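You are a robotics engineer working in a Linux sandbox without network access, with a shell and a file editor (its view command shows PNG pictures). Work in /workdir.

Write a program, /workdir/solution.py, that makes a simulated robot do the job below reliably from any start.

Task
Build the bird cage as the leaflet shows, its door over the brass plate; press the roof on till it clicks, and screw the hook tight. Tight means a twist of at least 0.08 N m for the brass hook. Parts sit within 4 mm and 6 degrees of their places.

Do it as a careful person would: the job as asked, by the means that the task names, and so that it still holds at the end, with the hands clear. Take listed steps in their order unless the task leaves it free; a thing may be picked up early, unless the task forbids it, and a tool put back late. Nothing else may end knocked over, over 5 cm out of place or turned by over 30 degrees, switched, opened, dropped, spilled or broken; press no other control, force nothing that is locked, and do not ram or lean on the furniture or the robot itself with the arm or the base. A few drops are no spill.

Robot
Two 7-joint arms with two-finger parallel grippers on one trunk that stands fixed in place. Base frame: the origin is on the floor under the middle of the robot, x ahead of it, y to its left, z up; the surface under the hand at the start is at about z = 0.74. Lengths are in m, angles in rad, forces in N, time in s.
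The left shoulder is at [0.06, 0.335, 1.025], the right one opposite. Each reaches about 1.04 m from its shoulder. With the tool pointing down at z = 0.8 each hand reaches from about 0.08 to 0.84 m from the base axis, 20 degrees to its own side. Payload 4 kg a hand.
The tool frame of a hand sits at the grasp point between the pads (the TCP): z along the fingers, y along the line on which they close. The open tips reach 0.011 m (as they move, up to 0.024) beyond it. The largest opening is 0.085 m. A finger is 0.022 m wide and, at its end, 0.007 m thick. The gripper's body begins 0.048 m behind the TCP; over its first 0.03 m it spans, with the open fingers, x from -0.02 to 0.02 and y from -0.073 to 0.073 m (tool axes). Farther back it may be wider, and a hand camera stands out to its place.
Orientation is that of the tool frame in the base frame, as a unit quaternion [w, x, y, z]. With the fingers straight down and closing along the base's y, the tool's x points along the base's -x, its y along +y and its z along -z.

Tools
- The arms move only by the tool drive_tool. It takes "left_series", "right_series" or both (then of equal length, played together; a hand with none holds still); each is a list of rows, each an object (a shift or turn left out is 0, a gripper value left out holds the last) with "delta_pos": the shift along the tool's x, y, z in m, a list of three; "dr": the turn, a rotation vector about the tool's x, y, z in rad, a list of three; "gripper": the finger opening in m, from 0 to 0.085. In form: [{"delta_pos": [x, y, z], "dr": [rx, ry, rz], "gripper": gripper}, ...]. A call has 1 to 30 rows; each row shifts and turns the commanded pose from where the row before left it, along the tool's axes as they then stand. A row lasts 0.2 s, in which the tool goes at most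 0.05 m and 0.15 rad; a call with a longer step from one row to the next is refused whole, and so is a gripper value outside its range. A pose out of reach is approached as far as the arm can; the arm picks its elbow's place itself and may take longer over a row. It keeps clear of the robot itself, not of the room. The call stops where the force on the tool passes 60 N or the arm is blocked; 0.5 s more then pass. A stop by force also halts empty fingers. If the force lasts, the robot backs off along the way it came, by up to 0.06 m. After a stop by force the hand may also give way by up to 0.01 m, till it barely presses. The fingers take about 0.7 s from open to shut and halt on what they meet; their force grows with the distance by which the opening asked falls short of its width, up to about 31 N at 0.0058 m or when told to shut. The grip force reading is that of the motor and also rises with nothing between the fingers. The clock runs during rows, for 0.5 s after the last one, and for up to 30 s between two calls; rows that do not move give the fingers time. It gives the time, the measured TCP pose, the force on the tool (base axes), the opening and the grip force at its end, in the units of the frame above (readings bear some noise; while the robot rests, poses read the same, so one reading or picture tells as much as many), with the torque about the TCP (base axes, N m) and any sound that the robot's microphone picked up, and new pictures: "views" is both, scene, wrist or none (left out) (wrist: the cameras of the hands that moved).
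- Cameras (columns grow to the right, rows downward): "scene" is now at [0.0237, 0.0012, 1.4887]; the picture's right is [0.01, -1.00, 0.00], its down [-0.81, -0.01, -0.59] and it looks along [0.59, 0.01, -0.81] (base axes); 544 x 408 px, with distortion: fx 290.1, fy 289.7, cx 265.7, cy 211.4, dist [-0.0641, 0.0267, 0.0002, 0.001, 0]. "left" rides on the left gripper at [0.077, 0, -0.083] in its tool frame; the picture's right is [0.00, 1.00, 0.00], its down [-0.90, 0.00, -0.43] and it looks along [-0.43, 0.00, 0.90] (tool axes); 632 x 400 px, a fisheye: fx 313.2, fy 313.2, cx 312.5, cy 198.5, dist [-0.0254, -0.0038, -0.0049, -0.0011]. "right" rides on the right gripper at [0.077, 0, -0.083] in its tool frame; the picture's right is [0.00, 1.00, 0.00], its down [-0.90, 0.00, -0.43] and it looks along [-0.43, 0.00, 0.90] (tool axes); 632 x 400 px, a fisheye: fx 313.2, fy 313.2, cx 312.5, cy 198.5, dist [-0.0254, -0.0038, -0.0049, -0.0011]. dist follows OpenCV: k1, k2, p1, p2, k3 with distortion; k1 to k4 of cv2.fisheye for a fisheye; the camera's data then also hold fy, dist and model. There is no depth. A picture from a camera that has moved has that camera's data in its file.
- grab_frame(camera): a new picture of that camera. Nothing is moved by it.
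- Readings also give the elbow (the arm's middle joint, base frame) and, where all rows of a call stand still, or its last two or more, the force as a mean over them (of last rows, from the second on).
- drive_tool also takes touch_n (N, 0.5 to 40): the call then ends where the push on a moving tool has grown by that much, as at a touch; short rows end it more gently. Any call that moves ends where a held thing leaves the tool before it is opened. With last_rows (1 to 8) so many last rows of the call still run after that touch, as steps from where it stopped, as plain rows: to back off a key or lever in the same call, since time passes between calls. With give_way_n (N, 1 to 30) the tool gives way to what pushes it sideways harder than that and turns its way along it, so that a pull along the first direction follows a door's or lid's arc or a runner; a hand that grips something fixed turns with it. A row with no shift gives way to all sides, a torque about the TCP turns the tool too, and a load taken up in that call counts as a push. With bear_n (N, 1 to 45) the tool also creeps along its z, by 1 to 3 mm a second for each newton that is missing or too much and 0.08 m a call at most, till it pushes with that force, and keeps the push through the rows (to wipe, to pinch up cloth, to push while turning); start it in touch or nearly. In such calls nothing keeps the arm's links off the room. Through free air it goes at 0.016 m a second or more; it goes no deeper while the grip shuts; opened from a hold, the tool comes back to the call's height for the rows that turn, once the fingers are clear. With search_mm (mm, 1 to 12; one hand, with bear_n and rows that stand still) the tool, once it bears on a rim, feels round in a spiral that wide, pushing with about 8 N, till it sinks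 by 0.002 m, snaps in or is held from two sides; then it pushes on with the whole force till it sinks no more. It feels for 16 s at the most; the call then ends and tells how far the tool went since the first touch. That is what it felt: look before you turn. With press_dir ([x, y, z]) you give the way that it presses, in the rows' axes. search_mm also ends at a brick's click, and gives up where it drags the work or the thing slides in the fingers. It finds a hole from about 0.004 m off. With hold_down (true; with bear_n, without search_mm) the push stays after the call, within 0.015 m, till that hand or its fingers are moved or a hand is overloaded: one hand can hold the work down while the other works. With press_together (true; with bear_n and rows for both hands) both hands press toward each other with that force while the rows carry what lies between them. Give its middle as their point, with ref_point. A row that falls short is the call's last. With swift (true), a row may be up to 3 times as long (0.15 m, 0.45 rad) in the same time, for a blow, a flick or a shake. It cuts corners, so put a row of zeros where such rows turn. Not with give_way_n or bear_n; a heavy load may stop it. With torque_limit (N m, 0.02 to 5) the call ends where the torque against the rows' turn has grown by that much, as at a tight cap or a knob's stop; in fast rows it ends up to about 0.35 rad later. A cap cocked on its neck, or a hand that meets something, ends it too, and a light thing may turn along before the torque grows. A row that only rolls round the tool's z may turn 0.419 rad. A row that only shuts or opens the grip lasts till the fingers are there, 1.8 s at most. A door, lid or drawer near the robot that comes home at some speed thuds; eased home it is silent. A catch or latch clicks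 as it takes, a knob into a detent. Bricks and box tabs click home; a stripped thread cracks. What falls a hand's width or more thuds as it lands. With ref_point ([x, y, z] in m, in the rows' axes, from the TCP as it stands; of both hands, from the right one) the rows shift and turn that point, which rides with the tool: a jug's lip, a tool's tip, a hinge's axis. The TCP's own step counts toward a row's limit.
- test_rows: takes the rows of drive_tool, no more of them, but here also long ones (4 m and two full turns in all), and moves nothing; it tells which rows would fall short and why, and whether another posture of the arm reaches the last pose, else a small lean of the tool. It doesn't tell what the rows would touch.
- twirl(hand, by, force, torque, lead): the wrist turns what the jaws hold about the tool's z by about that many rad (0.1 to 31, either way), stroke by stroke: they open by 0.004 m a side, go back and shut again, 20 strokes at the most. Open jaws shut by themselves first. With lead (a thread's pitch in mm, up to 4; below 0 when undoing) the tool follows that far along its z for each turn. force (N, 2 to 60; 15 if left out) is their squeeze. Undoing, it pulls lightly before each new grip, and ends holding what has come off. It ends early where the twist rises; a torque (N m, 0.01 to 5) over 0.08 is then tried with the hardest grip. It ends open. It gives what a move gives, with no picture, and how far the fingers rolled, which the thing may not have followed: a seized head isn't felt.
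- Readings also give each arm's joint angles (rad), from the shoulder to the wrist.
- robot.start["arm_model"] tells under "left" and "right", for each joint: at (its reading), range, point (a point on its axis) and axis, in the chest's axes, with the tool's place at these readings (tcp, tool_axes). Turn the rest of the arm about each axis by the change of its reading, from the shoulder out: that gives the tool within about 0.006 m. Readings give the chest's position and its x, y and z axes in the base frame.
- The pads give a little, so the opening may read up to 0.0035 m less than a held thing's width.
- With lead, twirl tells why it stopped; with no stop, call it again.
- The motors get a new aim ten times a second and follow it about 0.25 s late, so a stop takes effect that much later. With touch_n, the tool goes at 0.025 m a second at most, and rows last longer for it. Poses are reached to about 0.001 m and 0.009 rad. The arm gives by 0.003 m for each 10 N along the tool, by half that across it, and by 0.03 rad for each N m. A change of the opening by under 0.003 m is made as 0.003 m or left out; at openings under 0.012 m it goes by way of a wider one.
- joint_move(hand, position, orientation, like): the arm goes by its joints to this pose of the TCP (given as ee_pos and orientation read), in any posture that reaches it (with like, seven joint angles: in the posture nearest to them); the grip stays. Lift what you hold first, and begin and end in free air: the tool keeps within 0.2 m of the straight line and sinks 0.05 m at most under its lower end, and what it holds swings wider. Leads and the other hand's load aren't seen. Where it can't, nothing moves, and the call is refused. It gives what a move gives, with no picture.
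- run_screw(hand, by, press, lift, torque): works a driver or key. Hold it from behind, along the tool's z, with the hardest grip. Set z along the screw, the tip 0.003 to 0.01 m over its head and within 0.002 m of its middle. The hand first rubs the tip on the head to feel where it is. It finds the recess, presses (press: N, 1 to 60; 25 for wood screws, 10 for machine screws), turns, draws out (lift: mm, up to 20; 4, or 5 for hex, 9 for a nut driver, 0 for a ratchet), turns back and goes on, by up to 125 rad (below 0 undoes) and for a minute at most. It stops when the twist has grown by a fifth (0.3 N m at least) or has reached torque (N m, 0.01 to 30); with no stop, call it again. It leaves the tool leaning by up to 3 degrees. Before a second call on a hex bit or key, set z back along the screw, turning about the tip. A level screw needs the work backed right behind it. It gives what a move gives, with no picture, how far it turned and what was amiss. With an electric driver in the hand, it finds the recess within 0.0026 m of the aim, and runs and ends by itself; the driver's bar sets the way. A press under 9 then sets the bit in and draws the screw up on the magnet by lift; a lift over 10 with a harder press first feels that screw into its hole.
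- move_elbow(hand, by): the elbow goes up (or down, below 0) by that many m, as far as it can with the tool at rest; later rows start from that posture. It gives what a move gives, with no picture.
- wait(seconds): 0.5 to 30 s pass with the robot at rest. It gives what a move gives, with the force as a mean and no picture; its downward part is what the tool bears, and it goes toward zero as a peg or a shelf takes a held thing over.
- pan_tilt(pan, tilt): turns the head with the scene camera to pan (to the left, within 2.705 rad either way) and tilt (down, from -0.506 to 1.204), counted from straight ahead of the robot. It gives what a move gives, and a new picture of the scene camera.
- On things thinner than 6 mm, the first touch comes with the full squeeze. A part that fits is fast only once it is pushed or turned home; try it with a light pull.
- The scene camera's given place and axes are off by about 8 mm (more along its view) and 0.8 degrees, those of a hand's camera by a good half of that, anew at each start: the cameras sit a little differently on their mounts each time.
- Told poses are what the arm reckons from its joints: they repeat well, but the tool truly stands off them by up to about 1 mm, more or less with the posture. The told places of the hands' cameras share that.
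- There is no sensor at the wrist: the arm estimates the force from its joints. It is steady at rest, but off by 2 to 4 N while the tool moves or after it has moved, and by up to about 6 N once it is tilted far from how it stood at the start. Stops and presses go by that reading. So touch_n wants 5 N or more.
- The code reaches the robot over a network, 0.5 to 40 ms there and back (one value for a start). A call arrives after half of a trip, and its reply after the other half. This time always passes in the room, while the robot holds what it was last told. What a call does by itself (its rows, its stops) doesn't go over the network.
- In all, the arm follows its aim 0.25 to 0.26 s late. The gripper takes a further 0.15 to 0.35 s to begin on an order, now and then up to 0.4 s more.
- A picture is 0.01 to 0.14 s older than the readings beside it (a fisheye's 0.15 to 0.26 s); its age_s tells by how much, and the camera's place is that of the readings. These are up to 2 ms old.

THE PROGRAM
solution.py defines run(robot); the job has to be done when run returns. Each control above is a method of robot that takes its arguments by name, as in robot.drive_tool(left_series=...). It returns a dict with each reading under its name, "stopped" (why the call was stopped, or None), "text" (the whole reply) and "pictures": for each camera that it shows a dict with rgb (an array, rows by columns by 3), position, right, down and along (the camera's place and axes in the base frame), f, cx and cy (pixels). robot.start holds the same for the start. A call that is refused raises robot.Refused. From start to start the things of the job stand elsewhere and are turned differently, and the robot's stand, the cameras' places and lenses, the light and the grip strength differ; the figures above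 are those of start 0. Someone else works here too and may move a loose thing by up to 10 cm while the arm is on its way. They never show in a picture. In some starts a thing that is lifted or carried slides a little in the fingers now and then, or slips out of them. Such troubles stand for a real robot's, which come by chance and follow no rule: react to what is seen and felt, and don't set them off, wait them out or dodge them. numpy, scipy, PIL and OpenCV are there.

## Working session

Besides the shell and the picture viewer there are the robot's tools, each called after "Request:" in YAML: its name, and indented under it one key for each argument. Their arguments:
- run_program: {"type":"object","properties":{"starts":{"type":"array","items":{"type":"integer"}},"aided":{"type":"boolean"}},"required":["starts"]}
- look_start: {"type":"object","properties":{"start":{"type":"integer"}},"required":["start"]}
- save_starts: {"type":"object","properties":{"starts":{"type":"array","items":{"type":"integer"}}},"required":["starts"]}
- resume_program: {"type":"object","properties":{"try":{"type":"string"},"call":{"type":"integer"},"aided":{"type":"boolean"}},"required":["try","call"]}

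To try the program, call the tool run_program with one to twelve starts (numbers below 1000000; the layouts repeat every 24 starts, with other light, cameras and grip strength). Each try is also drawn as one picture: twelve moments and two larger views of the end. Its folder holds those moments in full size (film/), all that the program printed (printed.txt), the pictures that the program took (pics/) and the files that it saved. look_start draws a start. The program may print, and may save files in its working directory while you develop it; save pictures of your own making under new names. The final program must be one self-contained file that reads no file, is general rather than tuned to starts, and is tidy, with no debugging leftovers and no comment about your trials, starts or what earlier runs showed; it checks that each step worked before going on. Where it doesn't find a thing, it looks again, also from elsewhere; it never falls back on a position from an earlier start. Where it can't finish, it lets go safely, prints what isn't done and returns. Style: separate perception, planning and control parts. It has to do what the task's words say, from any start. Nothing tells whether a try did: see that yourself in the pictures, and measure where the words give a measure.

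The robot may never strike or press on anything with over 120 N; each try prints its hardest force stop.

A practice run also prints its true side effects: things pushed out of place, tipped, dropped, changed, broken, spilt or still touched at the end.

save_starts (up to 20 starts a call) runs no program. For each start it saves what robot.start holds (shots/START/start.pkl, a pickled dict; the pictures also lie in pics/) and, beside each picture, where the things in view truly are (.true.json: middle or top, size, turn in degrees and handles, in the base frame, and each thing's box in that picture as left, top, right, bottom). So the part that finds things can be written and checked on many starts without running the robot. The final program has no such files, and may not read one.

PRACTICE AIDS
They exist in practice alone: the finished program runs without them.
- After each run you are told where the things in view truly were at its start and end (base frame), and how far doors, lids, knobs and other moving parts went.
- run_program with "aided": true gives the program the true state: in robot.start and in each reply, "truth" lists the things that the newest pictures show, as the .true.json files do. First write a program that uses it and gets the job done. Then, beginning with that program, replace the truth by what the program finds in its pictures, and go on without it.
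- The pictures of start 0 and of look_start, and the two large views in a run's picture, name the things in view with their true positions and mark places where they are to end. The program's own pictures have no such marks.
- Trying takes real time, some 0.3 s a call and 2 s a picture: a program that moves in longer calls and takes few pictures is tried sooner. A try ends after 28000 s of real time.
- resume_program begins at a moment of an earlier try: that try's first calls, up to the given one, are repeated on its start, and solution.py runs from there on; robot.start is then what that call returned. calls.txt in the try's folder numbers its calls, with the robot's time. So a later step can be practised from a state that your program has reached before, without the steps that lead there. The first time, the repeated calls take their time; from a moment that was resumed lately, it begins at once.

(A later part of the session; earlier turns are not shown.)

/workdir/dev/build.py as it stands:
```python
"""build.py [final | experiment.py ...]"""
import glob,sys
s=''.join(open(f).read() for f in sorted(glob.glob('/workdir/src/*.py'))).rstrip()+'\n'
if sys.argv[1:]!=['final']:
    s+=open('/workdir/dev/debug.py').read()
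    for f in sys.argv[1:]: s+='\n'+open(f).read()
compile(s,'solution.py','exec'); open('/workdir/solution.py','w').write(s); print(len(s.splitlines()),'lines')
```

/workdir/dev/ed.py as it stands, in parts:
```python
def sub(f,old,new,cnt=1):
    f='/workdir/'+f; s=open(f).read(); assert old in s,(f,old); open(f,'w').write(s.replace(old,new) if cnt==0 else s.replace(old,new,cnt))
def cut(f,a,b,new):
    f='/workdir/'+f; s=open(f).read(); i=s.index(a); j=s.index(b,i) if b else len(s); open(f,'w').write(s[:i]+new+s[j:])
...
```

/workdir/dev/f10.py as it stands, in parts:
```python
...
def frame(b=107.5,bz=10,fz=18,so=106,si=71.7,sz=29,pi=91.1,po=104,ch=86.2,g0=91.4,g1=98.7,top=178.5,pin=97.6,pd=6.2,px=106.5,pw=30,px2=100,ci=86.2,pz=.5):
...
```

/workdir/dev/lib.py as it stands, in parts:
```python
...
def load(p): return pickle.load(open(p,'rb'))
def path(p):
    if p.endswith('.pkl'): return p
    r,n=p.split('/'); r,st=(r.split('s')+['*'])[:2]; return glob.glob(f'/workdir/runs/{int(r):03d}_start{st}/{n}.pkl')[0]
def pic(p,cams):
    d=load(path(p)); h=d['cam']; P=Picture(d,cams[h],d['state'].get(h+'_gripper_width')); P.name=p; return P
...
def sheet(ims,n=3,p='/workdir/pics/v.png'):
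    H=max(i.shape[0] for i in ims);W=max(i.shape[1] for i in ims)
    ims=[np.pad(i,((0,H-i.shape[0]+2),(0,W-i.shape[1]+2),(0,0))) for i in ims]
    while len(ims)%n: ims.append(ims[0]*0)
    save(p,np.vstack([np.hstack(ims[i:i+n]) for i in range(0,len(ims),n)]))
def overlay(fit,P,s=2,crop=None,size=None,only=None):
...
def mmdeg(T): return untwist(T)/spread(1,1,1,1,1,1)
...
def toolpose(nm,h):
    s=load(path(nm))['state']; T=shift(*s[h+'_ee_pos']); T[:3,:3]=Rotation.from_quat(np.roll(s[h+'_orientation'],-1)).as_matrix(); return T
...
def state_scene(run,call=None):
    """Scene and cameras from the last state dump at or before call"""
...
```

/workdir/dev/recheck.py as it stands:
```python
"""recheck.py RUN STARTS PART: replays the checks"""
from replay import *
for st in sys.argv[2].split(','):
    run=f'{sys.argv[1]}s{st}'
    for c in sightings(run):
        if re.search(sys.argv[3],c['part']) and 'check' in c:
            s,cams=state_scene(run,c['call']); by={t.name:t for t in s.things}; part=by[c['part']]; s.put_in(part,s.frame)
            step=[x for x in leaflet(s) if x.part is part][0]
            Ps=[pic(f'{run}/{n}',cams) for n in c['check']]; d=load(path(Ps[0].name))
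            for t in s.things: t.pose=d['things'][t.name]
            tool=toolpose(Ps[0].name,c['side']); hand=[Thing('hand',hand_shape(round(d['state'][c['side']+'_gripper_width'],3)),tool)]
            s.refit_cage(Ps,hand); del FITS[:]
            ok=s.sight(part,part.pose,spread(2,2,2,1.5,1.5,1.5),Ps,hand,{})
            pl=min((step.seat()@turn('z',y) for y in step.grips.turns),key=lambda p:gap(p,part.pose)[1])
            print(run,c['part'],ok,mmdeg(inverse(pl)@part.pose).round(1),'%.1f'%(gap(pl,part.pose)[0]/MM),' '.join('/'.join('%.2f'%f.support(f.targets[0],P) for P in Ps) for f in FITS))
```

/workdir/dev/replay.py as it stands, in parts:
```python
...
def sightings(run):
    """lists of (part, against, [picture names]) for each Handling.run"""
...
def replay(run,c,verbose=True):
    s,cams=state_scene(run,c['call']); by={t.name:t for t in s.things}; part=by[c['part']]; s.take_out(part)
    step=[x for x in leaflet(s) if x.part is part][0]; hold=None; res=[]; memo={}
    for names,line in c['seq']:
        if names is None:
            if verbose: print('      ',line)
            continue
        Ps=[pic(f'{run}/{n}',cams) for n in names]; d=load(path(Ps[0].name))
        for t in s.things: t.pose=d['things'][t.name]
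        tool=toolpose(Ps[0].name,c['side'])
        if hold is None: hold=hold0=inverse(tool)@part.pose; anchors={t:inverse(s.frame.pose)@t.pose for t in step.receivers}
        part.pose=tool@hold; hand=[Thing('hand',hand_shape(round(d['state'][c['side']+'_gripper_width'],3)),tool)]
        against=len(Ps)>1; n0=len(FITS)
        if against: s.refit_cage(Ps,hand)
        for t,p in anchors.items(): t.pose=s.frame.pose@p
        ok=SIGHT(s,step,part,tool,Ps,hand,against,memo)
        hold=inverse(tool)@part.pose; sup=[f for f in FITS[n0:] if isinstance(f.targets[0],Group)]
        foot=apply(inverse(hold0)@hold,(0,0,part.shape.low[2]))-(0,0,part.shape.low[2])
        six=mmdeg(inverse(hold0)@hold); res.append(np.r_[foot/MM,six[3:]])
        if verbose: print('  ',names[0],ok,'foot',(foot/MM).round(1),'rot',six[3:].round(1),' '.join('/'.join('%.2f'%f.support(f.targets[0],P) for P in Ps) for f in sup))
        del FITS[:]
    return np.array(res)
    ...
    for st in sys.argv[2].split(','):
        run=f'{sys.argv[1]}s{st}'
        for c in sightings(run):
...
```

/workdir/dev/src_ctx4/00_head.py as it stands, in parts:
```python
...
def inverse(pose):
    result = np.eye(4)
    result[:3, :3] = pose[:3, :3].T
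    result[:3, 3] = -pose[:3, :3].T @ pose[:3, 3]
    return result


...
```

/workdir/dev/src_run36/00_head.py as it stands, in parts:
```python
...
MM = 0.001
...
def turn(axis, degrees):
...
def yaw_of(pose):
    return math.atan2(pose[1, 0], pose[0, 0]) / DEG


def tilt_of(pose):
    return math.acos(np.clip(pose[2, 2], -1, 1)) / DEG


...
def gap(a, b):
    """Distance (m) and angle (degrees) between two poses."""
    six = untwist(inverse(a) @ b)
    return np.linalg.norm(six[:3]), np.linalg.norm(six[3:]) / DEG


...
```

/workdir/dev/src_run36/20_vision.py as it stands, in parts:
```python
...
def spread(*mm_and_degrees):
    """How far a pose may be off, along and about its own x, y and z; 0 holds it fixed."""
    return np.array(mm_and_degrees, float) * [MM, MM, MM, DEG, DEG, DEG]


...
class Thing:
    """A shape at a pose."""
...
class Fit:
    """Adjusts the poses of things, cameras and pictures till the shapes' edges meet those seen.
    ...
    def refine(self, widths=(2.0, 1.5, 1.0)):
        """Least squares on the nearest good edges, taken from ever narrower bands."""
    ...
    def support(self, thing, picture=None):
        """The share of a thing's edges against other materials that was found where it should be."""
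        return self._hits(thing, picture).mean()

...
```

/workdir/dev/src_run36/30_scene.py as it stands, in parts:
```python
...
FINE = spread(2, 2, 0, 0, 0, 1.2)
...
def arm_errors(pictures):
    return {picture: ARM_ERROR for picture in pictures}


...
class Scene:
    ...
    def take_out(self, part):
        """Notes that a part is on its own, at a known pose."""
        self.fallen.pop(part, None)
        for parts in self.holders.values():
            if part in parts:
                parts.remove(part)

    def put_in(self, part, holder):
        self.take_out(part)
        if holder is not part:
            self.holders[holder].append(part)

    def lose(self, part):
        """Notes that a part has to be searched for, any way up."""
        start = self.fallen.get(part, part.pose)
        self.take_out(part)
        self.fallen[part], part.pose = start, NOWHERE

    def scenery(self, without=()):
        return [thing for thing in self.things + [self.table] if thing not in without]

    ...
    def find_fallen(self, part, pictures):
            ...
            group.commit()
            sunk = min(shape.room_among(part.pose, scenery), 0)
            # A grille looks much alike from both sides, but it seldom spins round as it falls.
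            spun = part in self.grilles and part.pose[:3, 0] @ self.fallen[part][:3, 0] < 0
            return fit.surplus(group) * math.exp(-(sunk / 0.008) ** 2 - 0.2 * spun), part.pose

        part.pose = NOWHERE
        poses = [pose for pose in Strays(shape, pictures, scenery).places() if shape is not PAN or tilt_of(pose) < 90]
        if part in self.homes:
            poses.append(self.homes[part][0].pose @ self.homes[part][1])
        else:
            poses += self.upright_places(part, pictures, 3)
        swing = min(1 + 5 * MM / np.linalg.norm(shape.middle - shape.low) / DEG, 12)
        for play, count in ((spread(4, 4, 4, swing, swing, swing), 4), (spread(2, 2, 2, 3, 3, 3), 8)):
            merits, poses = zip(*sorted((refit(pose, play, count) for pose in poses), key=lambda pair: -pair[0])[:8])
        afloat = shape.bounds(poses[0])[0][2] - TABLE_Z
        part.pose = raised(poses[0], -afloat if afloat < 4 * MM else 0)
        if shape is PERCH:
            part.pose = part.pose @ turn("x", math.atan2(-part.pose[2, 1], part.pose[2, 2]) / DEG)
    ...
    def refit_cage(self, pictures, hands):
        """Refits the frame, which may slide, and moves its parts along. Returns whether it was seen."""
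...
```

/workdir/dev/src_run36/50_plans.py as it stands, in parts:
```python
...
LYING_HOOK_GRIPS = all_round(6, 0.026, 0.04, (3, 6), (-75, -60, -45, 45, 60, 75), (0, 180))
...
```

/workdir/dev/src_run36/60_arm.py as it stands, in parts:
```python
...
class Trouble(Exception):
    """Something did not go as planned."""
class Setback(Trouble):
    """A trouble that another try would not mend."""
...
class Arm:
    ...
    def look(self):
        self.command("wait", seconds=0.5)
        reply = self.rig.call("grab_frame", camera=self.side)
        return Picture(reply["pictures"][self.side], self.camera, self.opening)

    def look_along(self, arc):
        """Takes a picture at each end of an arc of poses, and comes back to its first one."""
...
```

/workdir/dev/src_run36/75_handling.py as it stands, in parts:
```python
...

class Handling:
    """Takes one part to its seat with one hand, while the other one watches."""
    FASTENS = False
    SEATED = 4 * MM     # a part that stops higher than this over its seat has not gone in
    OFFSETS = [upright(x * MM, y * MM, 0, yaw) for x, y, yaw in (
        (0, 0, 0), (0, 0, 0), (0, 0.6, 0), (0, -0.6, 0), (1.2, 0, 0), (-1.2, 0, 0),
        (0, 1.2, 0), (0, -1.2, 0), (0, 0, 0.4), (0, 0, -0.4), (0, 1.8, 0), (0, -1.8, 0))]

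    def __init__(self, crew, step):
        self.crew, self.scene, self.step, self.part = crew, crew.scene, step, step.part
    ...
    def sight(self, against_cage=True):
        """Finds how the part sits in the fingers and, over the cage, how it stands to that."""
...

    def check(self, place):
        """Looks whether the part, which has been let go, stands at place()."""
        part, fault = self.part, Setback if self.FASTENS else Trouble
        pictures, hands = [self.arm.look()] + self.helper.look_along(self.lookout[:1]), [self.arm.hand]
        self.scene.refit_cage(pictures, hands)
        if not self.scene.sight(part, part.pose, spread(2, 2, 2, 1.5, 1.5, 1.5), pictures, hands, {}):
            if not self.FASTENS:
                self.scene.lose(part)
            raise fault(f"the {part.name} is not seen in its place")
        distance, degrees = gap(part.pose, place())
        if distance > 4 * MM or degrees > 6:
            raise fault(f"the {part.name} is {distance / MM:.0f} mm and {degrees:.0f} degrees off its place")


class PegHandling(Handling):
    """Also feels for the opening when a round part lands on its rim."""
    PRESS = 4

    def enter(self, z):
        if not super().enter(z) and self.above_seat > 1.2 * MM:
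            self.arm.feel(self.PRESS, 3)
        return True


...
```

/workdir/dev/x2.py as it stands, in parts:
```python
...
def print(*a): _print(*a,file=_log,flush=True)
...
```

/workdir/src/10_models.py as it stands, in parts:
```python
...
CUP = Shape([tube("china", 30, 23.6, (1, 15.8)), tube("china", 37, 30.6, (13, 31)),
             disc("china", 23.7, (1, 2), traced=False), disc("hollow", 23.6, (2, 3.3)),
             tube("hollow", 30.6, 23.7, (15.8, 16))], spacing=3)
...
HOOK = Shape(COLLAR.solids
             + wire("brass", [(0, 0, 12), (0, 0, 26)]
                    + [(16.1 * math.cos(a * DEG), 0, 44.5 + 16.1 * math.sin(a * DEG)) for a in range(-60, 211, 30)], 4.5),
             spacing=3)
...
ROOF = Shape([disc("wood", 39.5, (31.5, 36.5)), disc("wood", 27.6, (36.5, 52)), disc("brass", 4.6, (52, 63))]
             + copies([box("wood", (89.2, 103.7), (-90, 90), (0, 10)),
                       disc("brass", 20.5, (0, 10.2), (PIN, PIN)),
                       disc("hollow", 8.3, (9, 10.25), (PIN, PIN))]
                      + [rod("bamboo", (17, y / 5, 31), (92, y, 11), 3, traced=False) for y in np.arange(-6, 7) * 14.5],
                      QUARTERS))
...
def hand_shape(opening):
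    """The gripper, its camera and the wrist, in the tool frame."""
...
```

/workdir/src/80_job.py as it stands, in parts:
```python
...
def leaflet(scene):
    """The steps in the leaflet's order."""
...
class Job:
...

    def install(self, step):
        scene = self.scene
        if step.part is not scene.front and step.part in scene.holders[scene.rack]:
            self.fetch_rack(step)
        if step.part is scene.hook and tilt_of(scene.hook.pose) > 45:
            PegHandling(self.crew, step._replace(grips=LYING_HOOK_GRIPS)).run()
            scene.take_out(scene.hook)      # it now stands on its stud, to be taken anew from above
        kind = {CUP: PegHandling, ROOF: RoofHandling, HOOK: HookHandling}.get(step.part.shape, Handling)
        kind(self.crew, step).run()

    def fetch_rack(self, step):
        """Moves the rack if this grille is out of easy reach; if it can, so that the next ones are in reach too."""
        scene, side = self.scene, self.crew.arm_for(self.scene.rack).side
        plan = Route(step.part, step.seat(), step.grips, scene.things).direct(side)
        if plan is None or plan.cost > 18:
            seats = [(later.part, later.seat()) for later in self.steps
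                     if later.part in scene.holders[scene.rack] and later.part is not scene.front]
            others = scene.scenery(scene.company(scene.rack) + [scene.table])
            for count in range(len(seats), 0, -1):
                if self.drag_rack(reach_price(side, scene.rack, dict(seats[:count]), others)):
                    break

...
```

```bash
cd /workdir/dev; cat > rc3.py <<'EOF'
from replay import *
ims=[]
for st in sys.argv[2].split(','):
    run=f'{sys.argv[1]}s{st}'
    for c in sightings(run)[:]:
        if re.search(sys.argv[3],c['part']) and 'check' in c:
            s,cams=state_scene(run,c['call']); by={t.name:t for t in s.things}; part=by[c['part']]; s.put_in(part,s.frame)
            step=[x for x in leaflet(s) if x.part is part][0]
            Ps=[pic(f'{run}/{n}',cams) for n in c['check']]; d=load(path(Ps[0].name))
            for t in s.things: t.pose=d['things'][t.name]
            tool=toolpose(Ps[0].name,c['side']); hand=[Thing('hand',hand_shape(round(d['state'][c['side']+'_gripper_width'],3)),tool)]
            f0=s.frame.pose
            tr=[t for t in d['truth'] if 'frame' in t['name'] or 'cage' in t['name']]
            print(run,f0[:3,3].round(4),round(yaw_of(f0),2),[(t['name'],t['centre'],t['yaw']) for t in tr][:1])
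            for search in (True,False):
                for P in Ps: P.pose=np.eye(4)
                s.frame.pose=f0
                f=Fit(Ps,[s.frame],s.scenery()+hand,{s.frame:FINE,**arm_errors(Ps)})
                if search: f.search()
                f.refine()
                print('   ',search,mmdeg(inverse(f0)@s.frame.pose).round(1),[round(float(f.support(s.frame,P)),2) for P in Ps],[len(t.points) for t in f.traces],[mmdeg(P.pose).round(1)[:3] for P in Ps])
                if st=='25' and len(ims)<4: ims+=[overlay(f,P) for P in Ps]
sheet(ims,2)
EOF
OMP_NUM_THREADS=1 timeout 560 python3 rc3.py 36 24,25,26,35,28 back
```

```text
36s24 [ 0.62 -0.02  0.74] -0.04 [('cage roof', [0.728, -0.295, 0.771], -78.0)]
    True [-2.4 -0.2  0.   0.   0.   0.3] [0.9, 0.59] [202, 104] [array([ 0.4, -0. ,  0.4]), array([-0.2, -0.4,  0.6])]
    False [-0.5 -0.1  0.   0.   0.   0. ] [0.88, 0.65] [216, 104] [array([-0.5,  0.3,  0.2]), array([ 0.1,  0.2, -0.4])]
36s25 [ 0.62 -0.02  0.74] 0.08 [('cage roof', [0.72, -0.28, 0.771], -90.0)]
    True [-2.3 -0.7  0.   0.   0.   0.6] [0.72, 0.62] [166, 123] [array([ 0.4, -0.1,  0.1]), array([-0.2, -0.3,  0.6])]
    False [-0.1 -0.6  0.   0.   0.   0.1] [0.79, 0.65] [159, 120] [array([-0.5,  0.5,  0.1]), array([ 0.3,  0.2, -0.5])]
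36s25 [ 0.62 -0.02  0.74] 0.11 [('cage roof', [0.72, -0.28, 0.771], -90.0)]
    True [ 0.3  0.4  0.   0.   0.  -0.2] [0.75, 0.73] [190, 114] [array([ 0.1,  0.4, -0.4]), array([-0.3, -0.2, -0.3])]
    False [ 0.3  0.4  0.   0.   0.  -0.2] [0.74, 0.73] [188, 113] [array([ 0.1,  0.4, -0.4]), array([-0.4, -0.2, -0.3])]
36s26 [ 0.62 -0.02  0.74] 0.35 [('cage roof', [0.701, -0.264, 0.771], -90.0)]
    True [-2.1 -0.2  0.   0.   0.   0.4] [0.74, 0.86] [184, 95] [array([ 0.4, -0.3,  0. ]), array([-0.2, -0.2,  0.7])]
    False [-2.1 -0.2  0.   0.   0.   0.4] [0.72, 0.86] [184, 95] [array([ 0.4, -0.3,  0. ]), array([-0.2, -0.2,  0.7])]
36s35 [ 0.62 -0.02  0.74] 0.1 [('cage roof', [0.716, -0.314, 0.771], -88.0)]
    True [-2.6 -1.1  0.   0.   0.   0.7] [0.81, 0.81] [177, 89] [array([ 0.2, -0.2, -0.1]), array([-0.2, -0.2,  0.6])]
    False [-0.  -1.1  0.   0.   0.   0. ] [0.89, 0.67] [176, 107] [array([-0.6,  0.5, -0.2]), array([ 0.4,  0.2, -0.5])]
36s28 [ 0.62 -0.02  0.74] 0.06 [('cage roof', [0.703, -0.267, 0.771], -82.0)]
    True [-0.3 -0.6  0.   0.   0.   0.1] [0.79, 0.68] [152, 86] [array([-0.4,  0.3, -0.1]), array([ 0.2,  0.1, -0.4])]
    False [-0.3 -0.6  0.   0.   0.   0.1] [0.78, 0.67] [152, 86] [array([-0.4,  0.3, -0.1]), array([ 0.2,  0.1, -0.4])]
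```

View /workdir/pics/v.png

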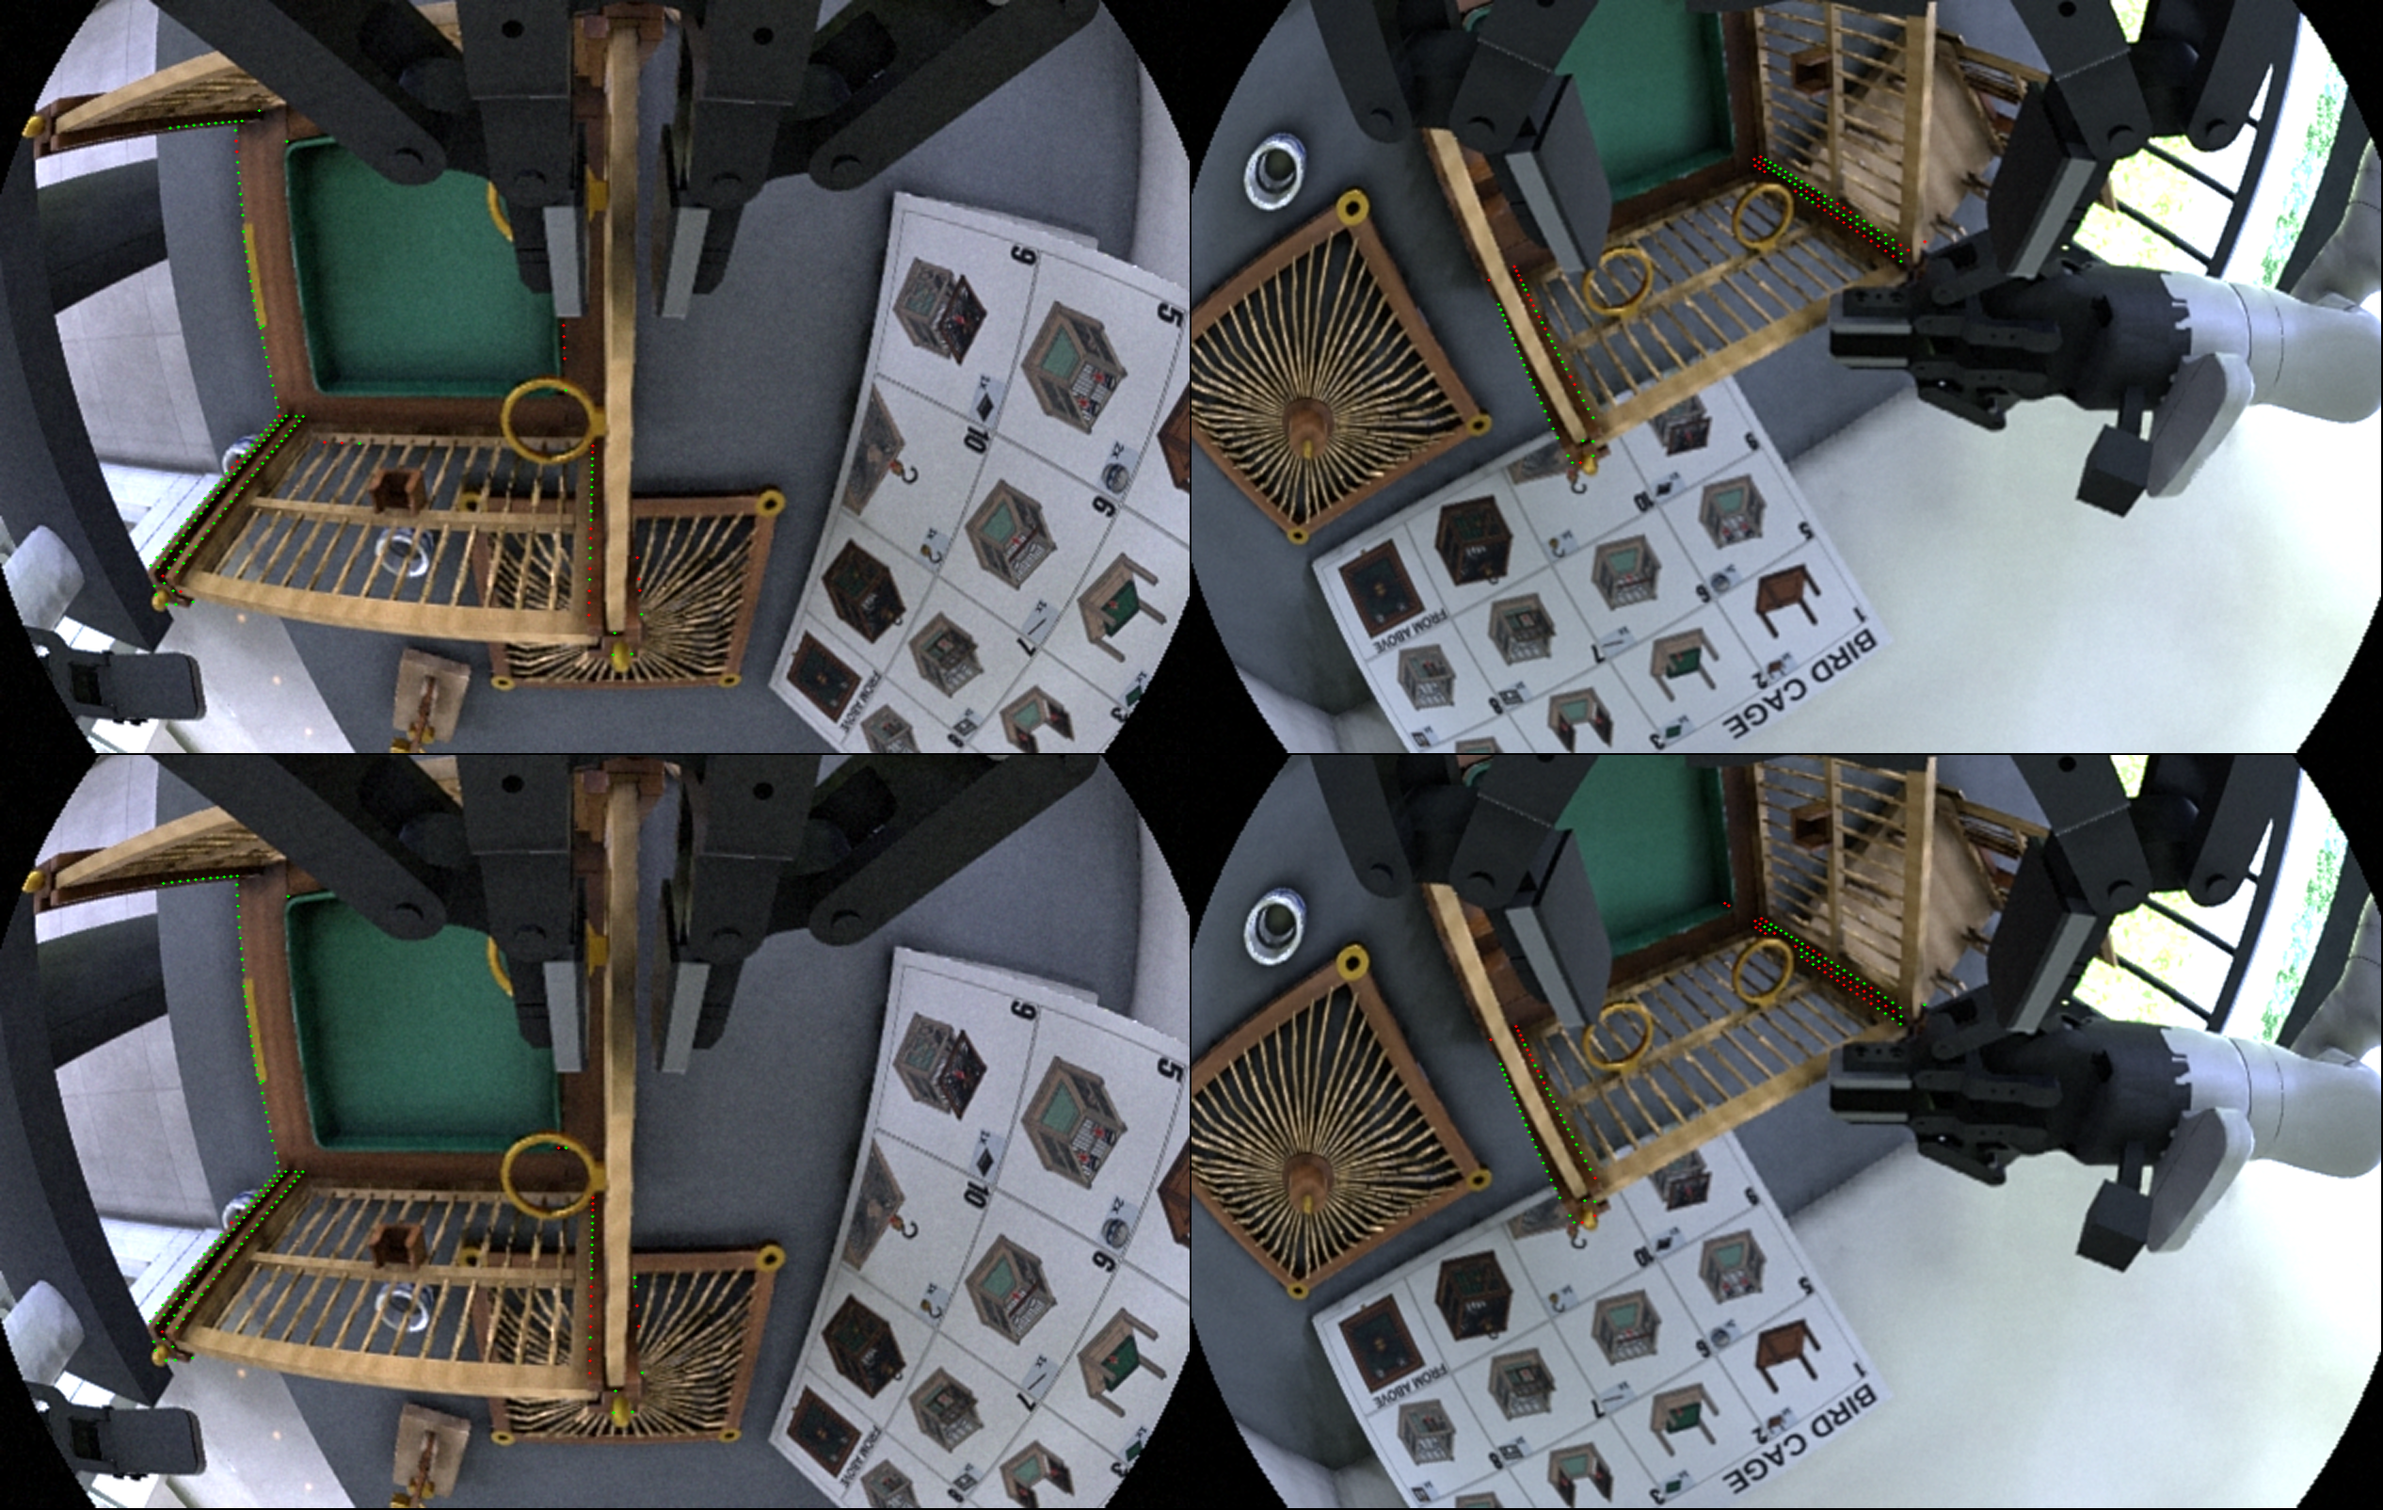

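```bash
cd /workdir; cat > /tmp/e.py <<'EOF'
exec(open('dev/ed.py').read())
cut(H,'''    def check(self, place):''','''class PegHandling(Handling):''','''    def check(self, place):
        """Looks whether the part, which has been let go, stands at place()."""
        scene, part = self.scene, self.part
        pictures, hands = [self.arm.look()] + self.helper.look_along(self.lookout[:1]), [self.arm.hand]

        def is_there():
            seen = scene.sight(part, part.pose, spread(2, 2, 2, 1.5, 1.5, 1.5), pictures, hands, {})
            return seen and in_place(part.pose, place())

        if is_there() or (scene.refit_cage(pictures, hands) and is_there()):
            return
        if self.FASTENS:
            raise Setback(f"the {part.name} is not seen in its place")
        scene.lose(part)
        raise Trouble(f"the {part.name} is not seen in its place")


''')
sub(H,'''class Handling:
''','''def in_place(pose, place):
    distance, degrees = gap(pose, place)
    return distance < 4 * MM and degrees < 6


class Handling:
''')
sub(S,'''        if part in self.homes:
            poses.append(self.homes[part][0].pose @ self.homes[part][1])
''','''        poses.append(self.fallen[part])
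        if part in self.homes:
            poses.append(self.homes[part][0].pose @ self.homes[part][1])
''')
cut(J,'''    def install(self, step):''','''    def fetch_rack(self, step):''','''    def install(self, step):
        scene, part = self.scene, step.part
        kind = {CUP: PegHandling, ROOF: RoofHandling, HOOK: HookHandling}.get(part.shape, Handling)
        if not kind.FASTENS and any(in_place(part.pose, step.seat() @ turn("z", yaw)) for yaw in step.grips.turns):
            scene.put_in(part, scene.frame)
            return
        if part is not scene.front and part in scene.holders[scene.rack]:
            self.fetch_rack(step)
        if part is scene.hook and tilt_of(part.pose) > 45:
            PegHandling(self.crew, step._replace(grips=LYING_HOOK_GRIPS)).run()
            scene.take_out(part)      # it now stands on its stud, to be taken anew from above
        kind(self.crew, step).run()

''')
EOF
cat dev/ed.py; python3 /tmp/e.py; sed -n '/def check/,/^class Peg/p' src/75_handling.py
```

```text
def sub(f,old,new,cnt=1):
    f='/workdir/'+f; s=open(f).read(); assert old in s,(f,old); open(f,'w').write(s.replace(old,new) if cnt==0 else s.replace(old,new,cnt))
def cut(f,a,b,new):
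    f='/workdir/'+f; s=open(f).read(); i=s.index(a); j=s.index(b,i) if b else len(s); open(f,'w').write(s[:i]+new+s[j:])
M,V,S,R,P,A,J=['src/%s.py'%n for n in('10_models','20_vision','30_scene','40_reach','50_plans','60_arm','70_job')]
C,H,J,Q='src/70_crew.py','src/75_handling.py','src/80_job.py','src/25_search.py'
    def check(self, place):
        """Looks whether the part, which has been let go, stands at place()."""
        scene, part = self.scene, self.part
        pictures, hands = [self.arm.look()] + self.helper.look_along(self.lookout[:1]), [self.arm.hand]

        def is_there():
            seen = scene.sight(part, part.pose, spread(2, 2, 2, 1.5, 1.5, 1.5), pictures, hands, {})
            return seen and in_place(part.pose, place())

        if is_there() or (scene.refit_cage(pictures, hands) and is_there()):
            return
        if self.FASTENS:
            raise Setback(f"the {part.name} is not seen in its place")
        scene.lose(part)
        raise Trouble(f"the {part.name} is not seen in its place")


class PegHandling(Handling):
```

```bash
cd /workdir/dev; sed -i 's/s.refit_cage(Ps,hand); del FITS\[:\]/del FITS[:]/' recheck.py; (OMP_NUM_THREADS=1 timeout 570 python3 recheck.py 36 24,25,26,27,28,29 'grille|cup|perch|pan|roof' > /tmp/r1.txt 2>&1 &  OMP_NUM_THREADS=1 timeout 570 python3 recheck.py 36 30,31,32,33,34,35 'grille|cup|perch|pan|roof' > /tmp/r2.txt 2>&1; wait); cat /tmp/r1.txt /tmp/r2.txt | sort -k2,3 -s | cut -c3-
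```

```text
s24 back grille True [ 0.9 -0.3  0.3 -0.2 -0.   0.2] 1.0 0.86/0.81
s25 back grille True [-0.5 -0.4  0.7 -0.1 -0.1 -0. ] 1.0 0.81/0.82
s25 back grille True [ 0.6 -0.3  0.3 -0.1  0.   0. ] 0.7 0.81/0.82
s26 back grille True [ 0.2 -0.6  1.1 -0.1 -0.2 -0.1] 1.3 0.77/0.88
s27 back grille True [-0.3 -0.6 -0.3  0.1  0.3 -0.1] 0.7 0.72/0.74
s28 back grille True [ 0.4 -0.1 -0.   0.  -0.   0.3] 0.4 0.72/0.87
s29 back grille True [ 0.2  0.4  0.   0.2 -0.1 -0.1] 0.4 0.76/0.77
s30 back grille True [ 0.2 -0.3  0.4 -0.1 -0.1  0.1] 0.6 0.80/0.83
s31 back grille True [-0.3 -0.4 -0.1 -0.2  0.1  0.1] 0.5 0.87/0.84
s32 back grille True [-0.5  0.5 -0.   0.  -0.   0. ] 0.7 0.86/0.87
s33 back grille True [ 0.3 -0.5  0.4 -0.  -0.2  0.1] 0.7 0.81/0.84
s34 back grille True [-0.6  0.   0.3  0.1  0.  -0.1] 0.7 0.85/0.89
s35 back grille True [ 0.3 -0.3  0.3 -0.1 -0.1 -0.2] 0.5 0.71/0.81
s24 first seed cup True [-0.3 -0.4 -0.   0.1  0.3 -0.2] 0.5 0.93/0.81
s25 first seed cup True [ 0.  -1.2 -0.4  0.2 -0.   0.2] 1.3 0.89/0.77
s26 first seed cup True [ 1.5 -1.1 -3.   0.4 -0.5  1.4] 3.6 0.92/0.68
s27 first seed cup True [ 0.3 -1.3 -0.7  0.8 -0.4  0.1] 1.5 0.93/0.60
s28 first seed cup True [ 0.6 -0.  -1.1  0.1  0.1 -0.2] 1.3 0.93/0.79
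s29 first seed cup True [ 0.   0.7 -0.5 -0.1  0.1 -0. ] 0.8 0.91/0.82
s30 first seed cup True [ 0.2 -0.2 -1.4  0.6  0.6  0. ] 1.4 0.92/0.74
s31 first seed cup True [ 0.2 -0.8 -1.2  0.2  0.5 -0.1] 1.5 0.93/0.59
s32 first seed cup True [ 0.7  0.5 -0.9  0.1  0.1  0. ] 1.3 0.93/0.83
s33 first seed cup True [ 0.3 -0.2 -0.8  1.2  0.2  0. ] 0.8 0.91/0.67
s34 first seed cup True [-0.  -0.8 -0.6  0.8  0.2  0.1] 1.0 0.93/0.68
s35 first seed cup True [ 1.1 -0.4 -2.1  0.2 -0.6 -0.1] 2.4 0.85/0.77
s24 first side grille True [ 0.6 -1.2 -0.6 -0.3 -0.1 -0.1] 1.5 0.92/0.67
s25 first side grille True [-0.3 -0.7 -0.5 -0.3 -0.1 -0.1] 0.9 0.85/0.81
s26 first side grille True [ 0.  -0.4 -0.4 -0.3 -0.1 -0.1] 0.6 0.92/0.80
s27 first side grille True [ 0.4 -1.  -0.5 -0.3  0.  -0. ] 1.2 0.93/0.66
s28 first side grille True [ 0.2 -0.1 -0.2 -0.2 -0.  -0. ] 0.3 0.91/0.80
s29 first side grille True [ 0.5 -0.7 -0.7 -0.3 -0.   0.1] 1.1 0.86/0.65
s30 first side grille True [ 0.8 -0.8 -0.6 -0.2  0.   0.2] 1.3 0.50/0.78
s31 first side grille True [ 1.  -0.7 -0.8 -0.2 -0.1 -0.2] 1.5 0.91/0.80
s32 first side grille True [ 0.4 -1.3 -0.6 -0.3 -0.1 -0.1] 1.5 0.92/0.79
s33 first side grille True [ 1.  -1.  -0.5 -0.2 -0.1 -0. ] 1.5 0.93/0.81
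s34 first side grille True [ 0.1 -0.5 -0.4 -0.3 -0.  -0. ] 0.7 0.92/0.84
s35 first side grille True [ 0.6 -0.6 -0.5 -0.3 -0.  -0.3] 1.0 0.44/0.70
s24 floor pan True [ 0.3  1.2 -1.8  0.7  0.4  0. ] 2.2 0.61/0.59 0.69/0.62 0.55/0.52 0.54/0.45
s25 floor pan True [ 0.3 -0.2 -0.5  0.9  0.6  0.1] 0.6 0.86/0.53
s26 floor pan True [ 0.3 -0.3 -1.8  2.2 -0.2 -0.3] 1.8 0.48/0.88 0.77/0.63 0.76/0.71
s27 floor pan True [ 0.9 -0.1 -1.7  0.9  0.2  0.1] 1.9 0.53/0.46 0.53/0.42 0.50/0.45 0.54/0.45
s28 floor pan True [-0.6 -0.7  0.3  0.4  1.   0.1] 1.0 0.82/0.76
s29 floor pan True [ 1.3  0.6 -0.8  0.1  0.1  0.1] 1.7 0.68/0.47 0.36/0.40 0.39/0.42 0.57/0.56
s30 floor pan True [ 0.6 -0.1 -1.4  1.7  0.1  0.2] 1.5 0.73/0.55 0.74/0.57 0.72/0.54 0.67/0.80
s31 floor pan True [ 1.2  0.  -1.1  0.   0.2 -0. ] 1.7 0.80/0.54
s32 floor pan True [ 0.1  0.6 -0.9 -0.2  0.5 -0.1] 1.1 0.71/0.48 0.60/0.51 0.57/0.47 0.67/0.54
s33 floor pan True [ 0.5  0.5 -1.   0.2  0.2 -0.2] 1.2 0.81/0.76
s34 floor pan True [-0.2 -0.3 -0.6  1.1  0.4  0. ] 0.7 0.85/0.73
s35 floor pan True [ 0.8  0.2 -0.6 -0.2  0.4  0.1] 1.0 0.74/0.67
s24 front grille True [ 0.1 -0.3 -0.4 -0.1 -0.  -0. ] 0.5 0.90/0.85
s25 front grille True [ 0.3 -0.3 -0.4 -0.1 -0.   0.2] 0.5 0.89/0.79
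s26 front grille True [ 0.7 -0.6 -0.4 -0.  -0.1  0. ] 1.0 0.87/0.89
s27 front grille True [ 0.4 -0.8 -0.6 -0.1 -0.1 -0.2] 1.0 0.81/0.71
s28 front grille True [ 1.2 -1.2 -0.2 -0.  -0.1  0.1] 1.7 0.76/0.90
s29 front grille True [-0.1 -0.4 -0.6 -0.1 -0.2 -0.3] 0.7 0.78/0.70
s30 front grille True [ 0.5 -0.5 -0.4  0.1 -0.   0.1] 0.8 0.92/0.83
s31 front grille True [-0.1 -0.8 -0.2  0.1  0.   0.1] 0.9 0.92/0.87
s32 front grille True [-0.7 -0.6 -0.6  0.   0.1  0.1] 1.1 0.89/0.86
s33 front grille True [ 0.2 -1.2 -0.2 -0.1  0.   0.1] 1.3 0.70/0.88
s34 front grille True [ 0.7  0.1 -0.6 -0.1 -0.1 -0. ] 0.9 0.88/0.88
s35 front grille True [ 0.6 -0.4 -0.4  0.1  0.   0.2] 0.8 0.89/0.79
s24 perch True [-1.4 -0.3  0.1  0.1  0.  -0.2] 1.4 0.88/0.70
s25 perch True [-0.5  0.4 -0.5 -0.  -0.2 -0. ] 0.8 0.79/0.81
s26 perch True [-0.5 -0.4 -0.2 -0.2  0.1  0. ] 0.7 0.82/0.86
s27 perch True [-0.5  0.1 -0.8 -0.   0.1 -0.1] 0.9 0.78/0.71
s28 perch True [-1.5 -0.2  0.1 -0.1 -0.  -0.3] 1.5 0.83/0.82
s29 perch True [-1.2  0.1 -0.7 -0.2 -0.   0.2] 1.4 0.88/0.53
s30 perch True [-0.6 -0.3 -0.   0.2  0.1  0.1] 0.7 0.85/0.85
s31 perch True [ 1.6 -0.4 -0.6 -0.2  0.   0.1] 1.8 0.86/0.82
s32 perch True [-0.9 -1.   0.1 -0.  -0.2 -0.3] 1.4 0.88/0.80
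s33 perch True [-0.4  0.1 -0.6  0.  -0.   0. ] 0.7 0.83/0.85
s34 perch True [ 0.6  0.  -0.4  0.  -0.1  0.2] 0.7 0.88/0.81
s35 perch True [ 1.7  0.7  0.4 -0.1  0.2  0.2] 1.8 0.81/0.56
s24 roof True [ 0.2 -0.2  1.1  0.1  0.   0. ] 1.1 0.70/0.81
s25 roof True [ 0.8 -0.7  1.3 -0.1 -0.1 -0.2] 1.7 0.76/0.76
s26 roof True [ 0.6 -0.6  1.2  0.   0.1  0.1] 1.5 0.79/0.71
s28 roof True [ 1.  -0.7  1.2 -0.2 -0.1 -0. ] 1.7 0.82/0.63
s29 roof True [ 0.6 -0.4  0.9 -0.  -0.1 -0.1] 1.1 0.55/0.75 0.56/0.75 0.54/0.75 0.34/0.43
s30 roof True [ 0.4 -0.3  0.8 -0.1  0.  -0.1] 0.9 0.77/0.76
s31 roof True [ 0.2 -0.5  0.3  0.   0.  -0.1] 0.5 0.71/0.77
s32 roof True [ 0.5 -0.1  0.7 -0.1 -0.1  0.1] 0.8 0.80/0.80
s33 roof True [ 1.1 -0.5  1.5 -0.1 -0.1 -0.2] 1.9 0.82/0.76
s34 roof True [ 1.2 -0.7  1.6 -0.1 -0.  -0. ] 2.1 0.84/0.80
s35 roof True [ 0.9 -0.8  0.6  0.1  0.  -0.1] 1.4 0.68/0.70 0.71/0.69 0.69/0.69 0.72/0.56
s24 second seed cup True [ 1.5 -0.8  1.  -0.1 -0.6 -0.3] 2.0 0.89/0.68
s25 second seed cup True [0.1 0.8 0.2 0.3 0.1 0.2] 0.8 0.91/0.79
s26 second seed cup True [-0.6  2.  -1.9  0.7 -0.   0.2] 2.8 0.93/0.84
s27 second seed cup True [ 0.3  0.8  0.2 -0.2 -0.6  0. ] 0.9 0.90/0.79
s28 second seed cup True [-0.1  1.3 -0.5  0.1  0.2  0.1] 1.4 0.90/0.70
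s29 second seed cup True [ 0.5 -1.8 -0.6  0.3 -0.6 -0.1] 2.0 0.88/0.79
s30 second seed cup True [-0.5  0.7 -0.6  0.5 -0.1  0.2] 1.0 0.89/0.80
s31 second seed cup True [ 0.   0.5 -0.7  0.2 -0.1 -0.1] 0.8 0.93/0.81
s32 second seed cup True [-0.   0.7 -1.1  0.1  0.1 -0.2] 1.3 0.91/0.77
s33 second seed cup True [-0.4  0.6  0.1  0.2 -0.1  0. ] 0.7 0.91/0.59
s34 second seed cup True [ 0.1  0.5 -0.9  0.4  0.6  0. ] 1.0 0.89/0.80
s35 second seed cup True [-0.2  1.2 -2.8  0.3 -0.9  0.2] 3.1 0.93/0.81
s24 second side grille True [ 0.7  1.  -0.2  0.2  0.  -0. ] 1.2 0.93/0.71
s25 second side grille True [ 0.3  0.8  0.4  0.   0.  -0.1] 1.0 0.72/0.72
s26 second side grille True [-0.5  0.7  0.3  0.2 -0.   0.1] 0.9 0.89/0.79
s27 second side grille True [ 0.1  0.7  0.2  0.2 -0.  -0.1] 0.8 0.89/0.65
s28 second side grille True [ 0.7  0.2  0.4  0.1 -0.1 -0.1] 0.8 0.51/0.78
s29 second side grille True [ 0.3  1.2 -0.4  0.3 -0.1 -0.2] 1.3 0.93/0.65
s30 second side grille True [ 0.4  0.3  0.6  0.1 -0.  -0.1] 0.8 0.83/0.77
s31 second side grille True [ 0.3  0.1  0.   0.1 -0.  -0.1] 0.3 0.86/0.73
s32 second side grille True [ 0.5  0.2 -0.2  0.2 -0.1  0.1] 0.6 0.89/0.80
s33 second side grille True [ 0.7  0.6  0.3  0.1 -0.   0. ] 0.9 0.91/0.79
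s34 second side grille True [ 0.2  0.5  0.3  0.2 -0.1 -0.2] 0.6 0.90/0.82
s35 second side grille True [ 0.3  0.5  0.2  0.2 -0.   0. ] 0.6 0.86/0.75
```

```bash
cd /workdir; cat dev/t7.py; python3 dev/build.py; cd dev; OMP_NUM_THREADS=1 timeout 550 python3 t7.py 2>&1 | tail -40
```

```text
"""normal plans at each install of old runs"""
exec(open('/workdir/dev/lib.py').read())
for run in sys.argv[1].split(','):
    out=[]
    for f in sorted(glob.glob(rundir(run)+'/state_*.pkl'),key=lambda f:int(f.split('_')[-1][:-4])):
        call=int(f.split('_')[-1][:-4]); s,cams=state_scene(run,call); st=leaflet(s)[-load(f)['left']]
        if st.part.pose[2,3]<0: continue
        p=Route(st.part,st.seat(),st.grips,s.things).direct('left' if st.part.pose[1,3]>-.02 else 'right'); out.append('%s %s'%(st.part.name[:8],'-' if p is None else '%.1f'%p.cost))
    print(run,' | '.join(out),flush=True)
2479 lines
Traceback (most recent call last):
  File "/workdir/dev/t7.py", line 3, in <module>
    for run in sys.argv[1].split(','):
               ~~~~~~~~^^^
IndexError: list index out of range
```

```bash
cd /workdir/dev; (OMP_NUM_THREADS=1 timeout 560 python3 t7.py 36s24,36s25,36s26,36s27,36s28,36s29 > /tmp/r1.txt 2>&1 & OMP_NUM_THREADS=1 timeout 560 python3 t7.py 36s30,36s31,36s32,36s33,36s34,36s35 > /tmp/r2.txt 2>&1; wait); cat /tmp/r1.txt /tmp/r2.txt
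```

```text
36s24 floor pa 3.4 | first si 7.9 | second s - | back gri 8.2 | first se 11.8 | second s 8.5 | perch 0.9 | front gr 3.2 | sliding  3.5 | sliding  3.8 | sliding  3.8 | roof 1.5 | hook 9.9
36s25 floor pa 3.4 | first si 6.9 | second s - | back gri 5.6 | back gri 5.8 | back gri 7.2 | first se 9.1 | second s 8.5 | perch 0.9 | front gr 5.4 | sliding  2.7 | roof 1.5 | hook 8.9
36s26 floor pa 3.4 | floor pa 3.4 | floor pa 3.4 | first si 7.4 | second s - | back gri 9.0 | first se 9.7 | second s 9.7 | perch 0.8 | front gr 2.5 | sliding  5.5 | roof 1.5 | hook 7.7
36s27 floor pa 3.4 | first si 5.4 | second s - | back gri 5.9 | first se 9.5 | second s 7.3 | perch 0.7 | front gr 3.5 | sliding  3.3 | sliding  4.5 | sliding  4.5 | sliding  4.6 | sliding  4.6 | sliding  4.2 | sliding  4.2 | sliding  4.4 | sliding  4.4 | sliding  4.5 | sliding  4.5
36s28 floor pa 3.4 | first si - | second s 2.8 | back gri 10.7 | first se 9.1 | second s 7.4 | perch 0.9 | front gr 12.5 | sliding  3.8 | roof 1.5 | hook 8.3
36s29 floor pa 3.4 | first si 5.6 | second s - | back gri 5.5 | first se 9.4 | second s 8.4 | perch 0.7 | front gr 4.2 | sliding  3.7 | roof 1.5 | hook 7.9
36s30 floor pa 3.4 | floor pa 3.4 | first si 15.3 | second s - | back gri 7.0 | first se 9.0 | second s 7.0 | perch 0.8 | front gr 12.0 | sliding  5.8 | roof 1.5 | hook 7.8
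36s31 floor pa 3.4 | first si 11.7 | second s - | back gri 5.3 | first se 9.0 | second s 8.5 | perch 0.8 | front gr 11.8 | sliding  2.7 | roof 1.5 | hook 7.9
36s32 floor pa 3.4 | first si 12.0 | second s - | back gri 5.9 | first se 8.9 | second s 6.9 | perch 0.9 | front gr 11.9 | sliding  5.3 | roof 1.5 | hook 8.0
36s33 floor pa 3.4 | first si 1.8 | second s - | back gri 7.1 | first se 9.0 | second s 7.0 | perch 0.8 | front gr 0.8 | sliding  5.7 | roof 1.5 | hook 8.2
36s34 floor pa 3.4 | first si 6.2 | second s - | back gri 5.5 | first se 9.1 | second s 9.1 | perch 0.7 | front gr 2.6 | sliding  2.4 | roof 1.5 | hook 7.8
36s35 floor pa 3.4 | first si 12.9 | second s - | back gri 5.8 | first se 9.6 | second s 7.8 | perch 0.9 | front gr 11.2 | sliding  3.3 | roof 1.5 | hook 8.2
```

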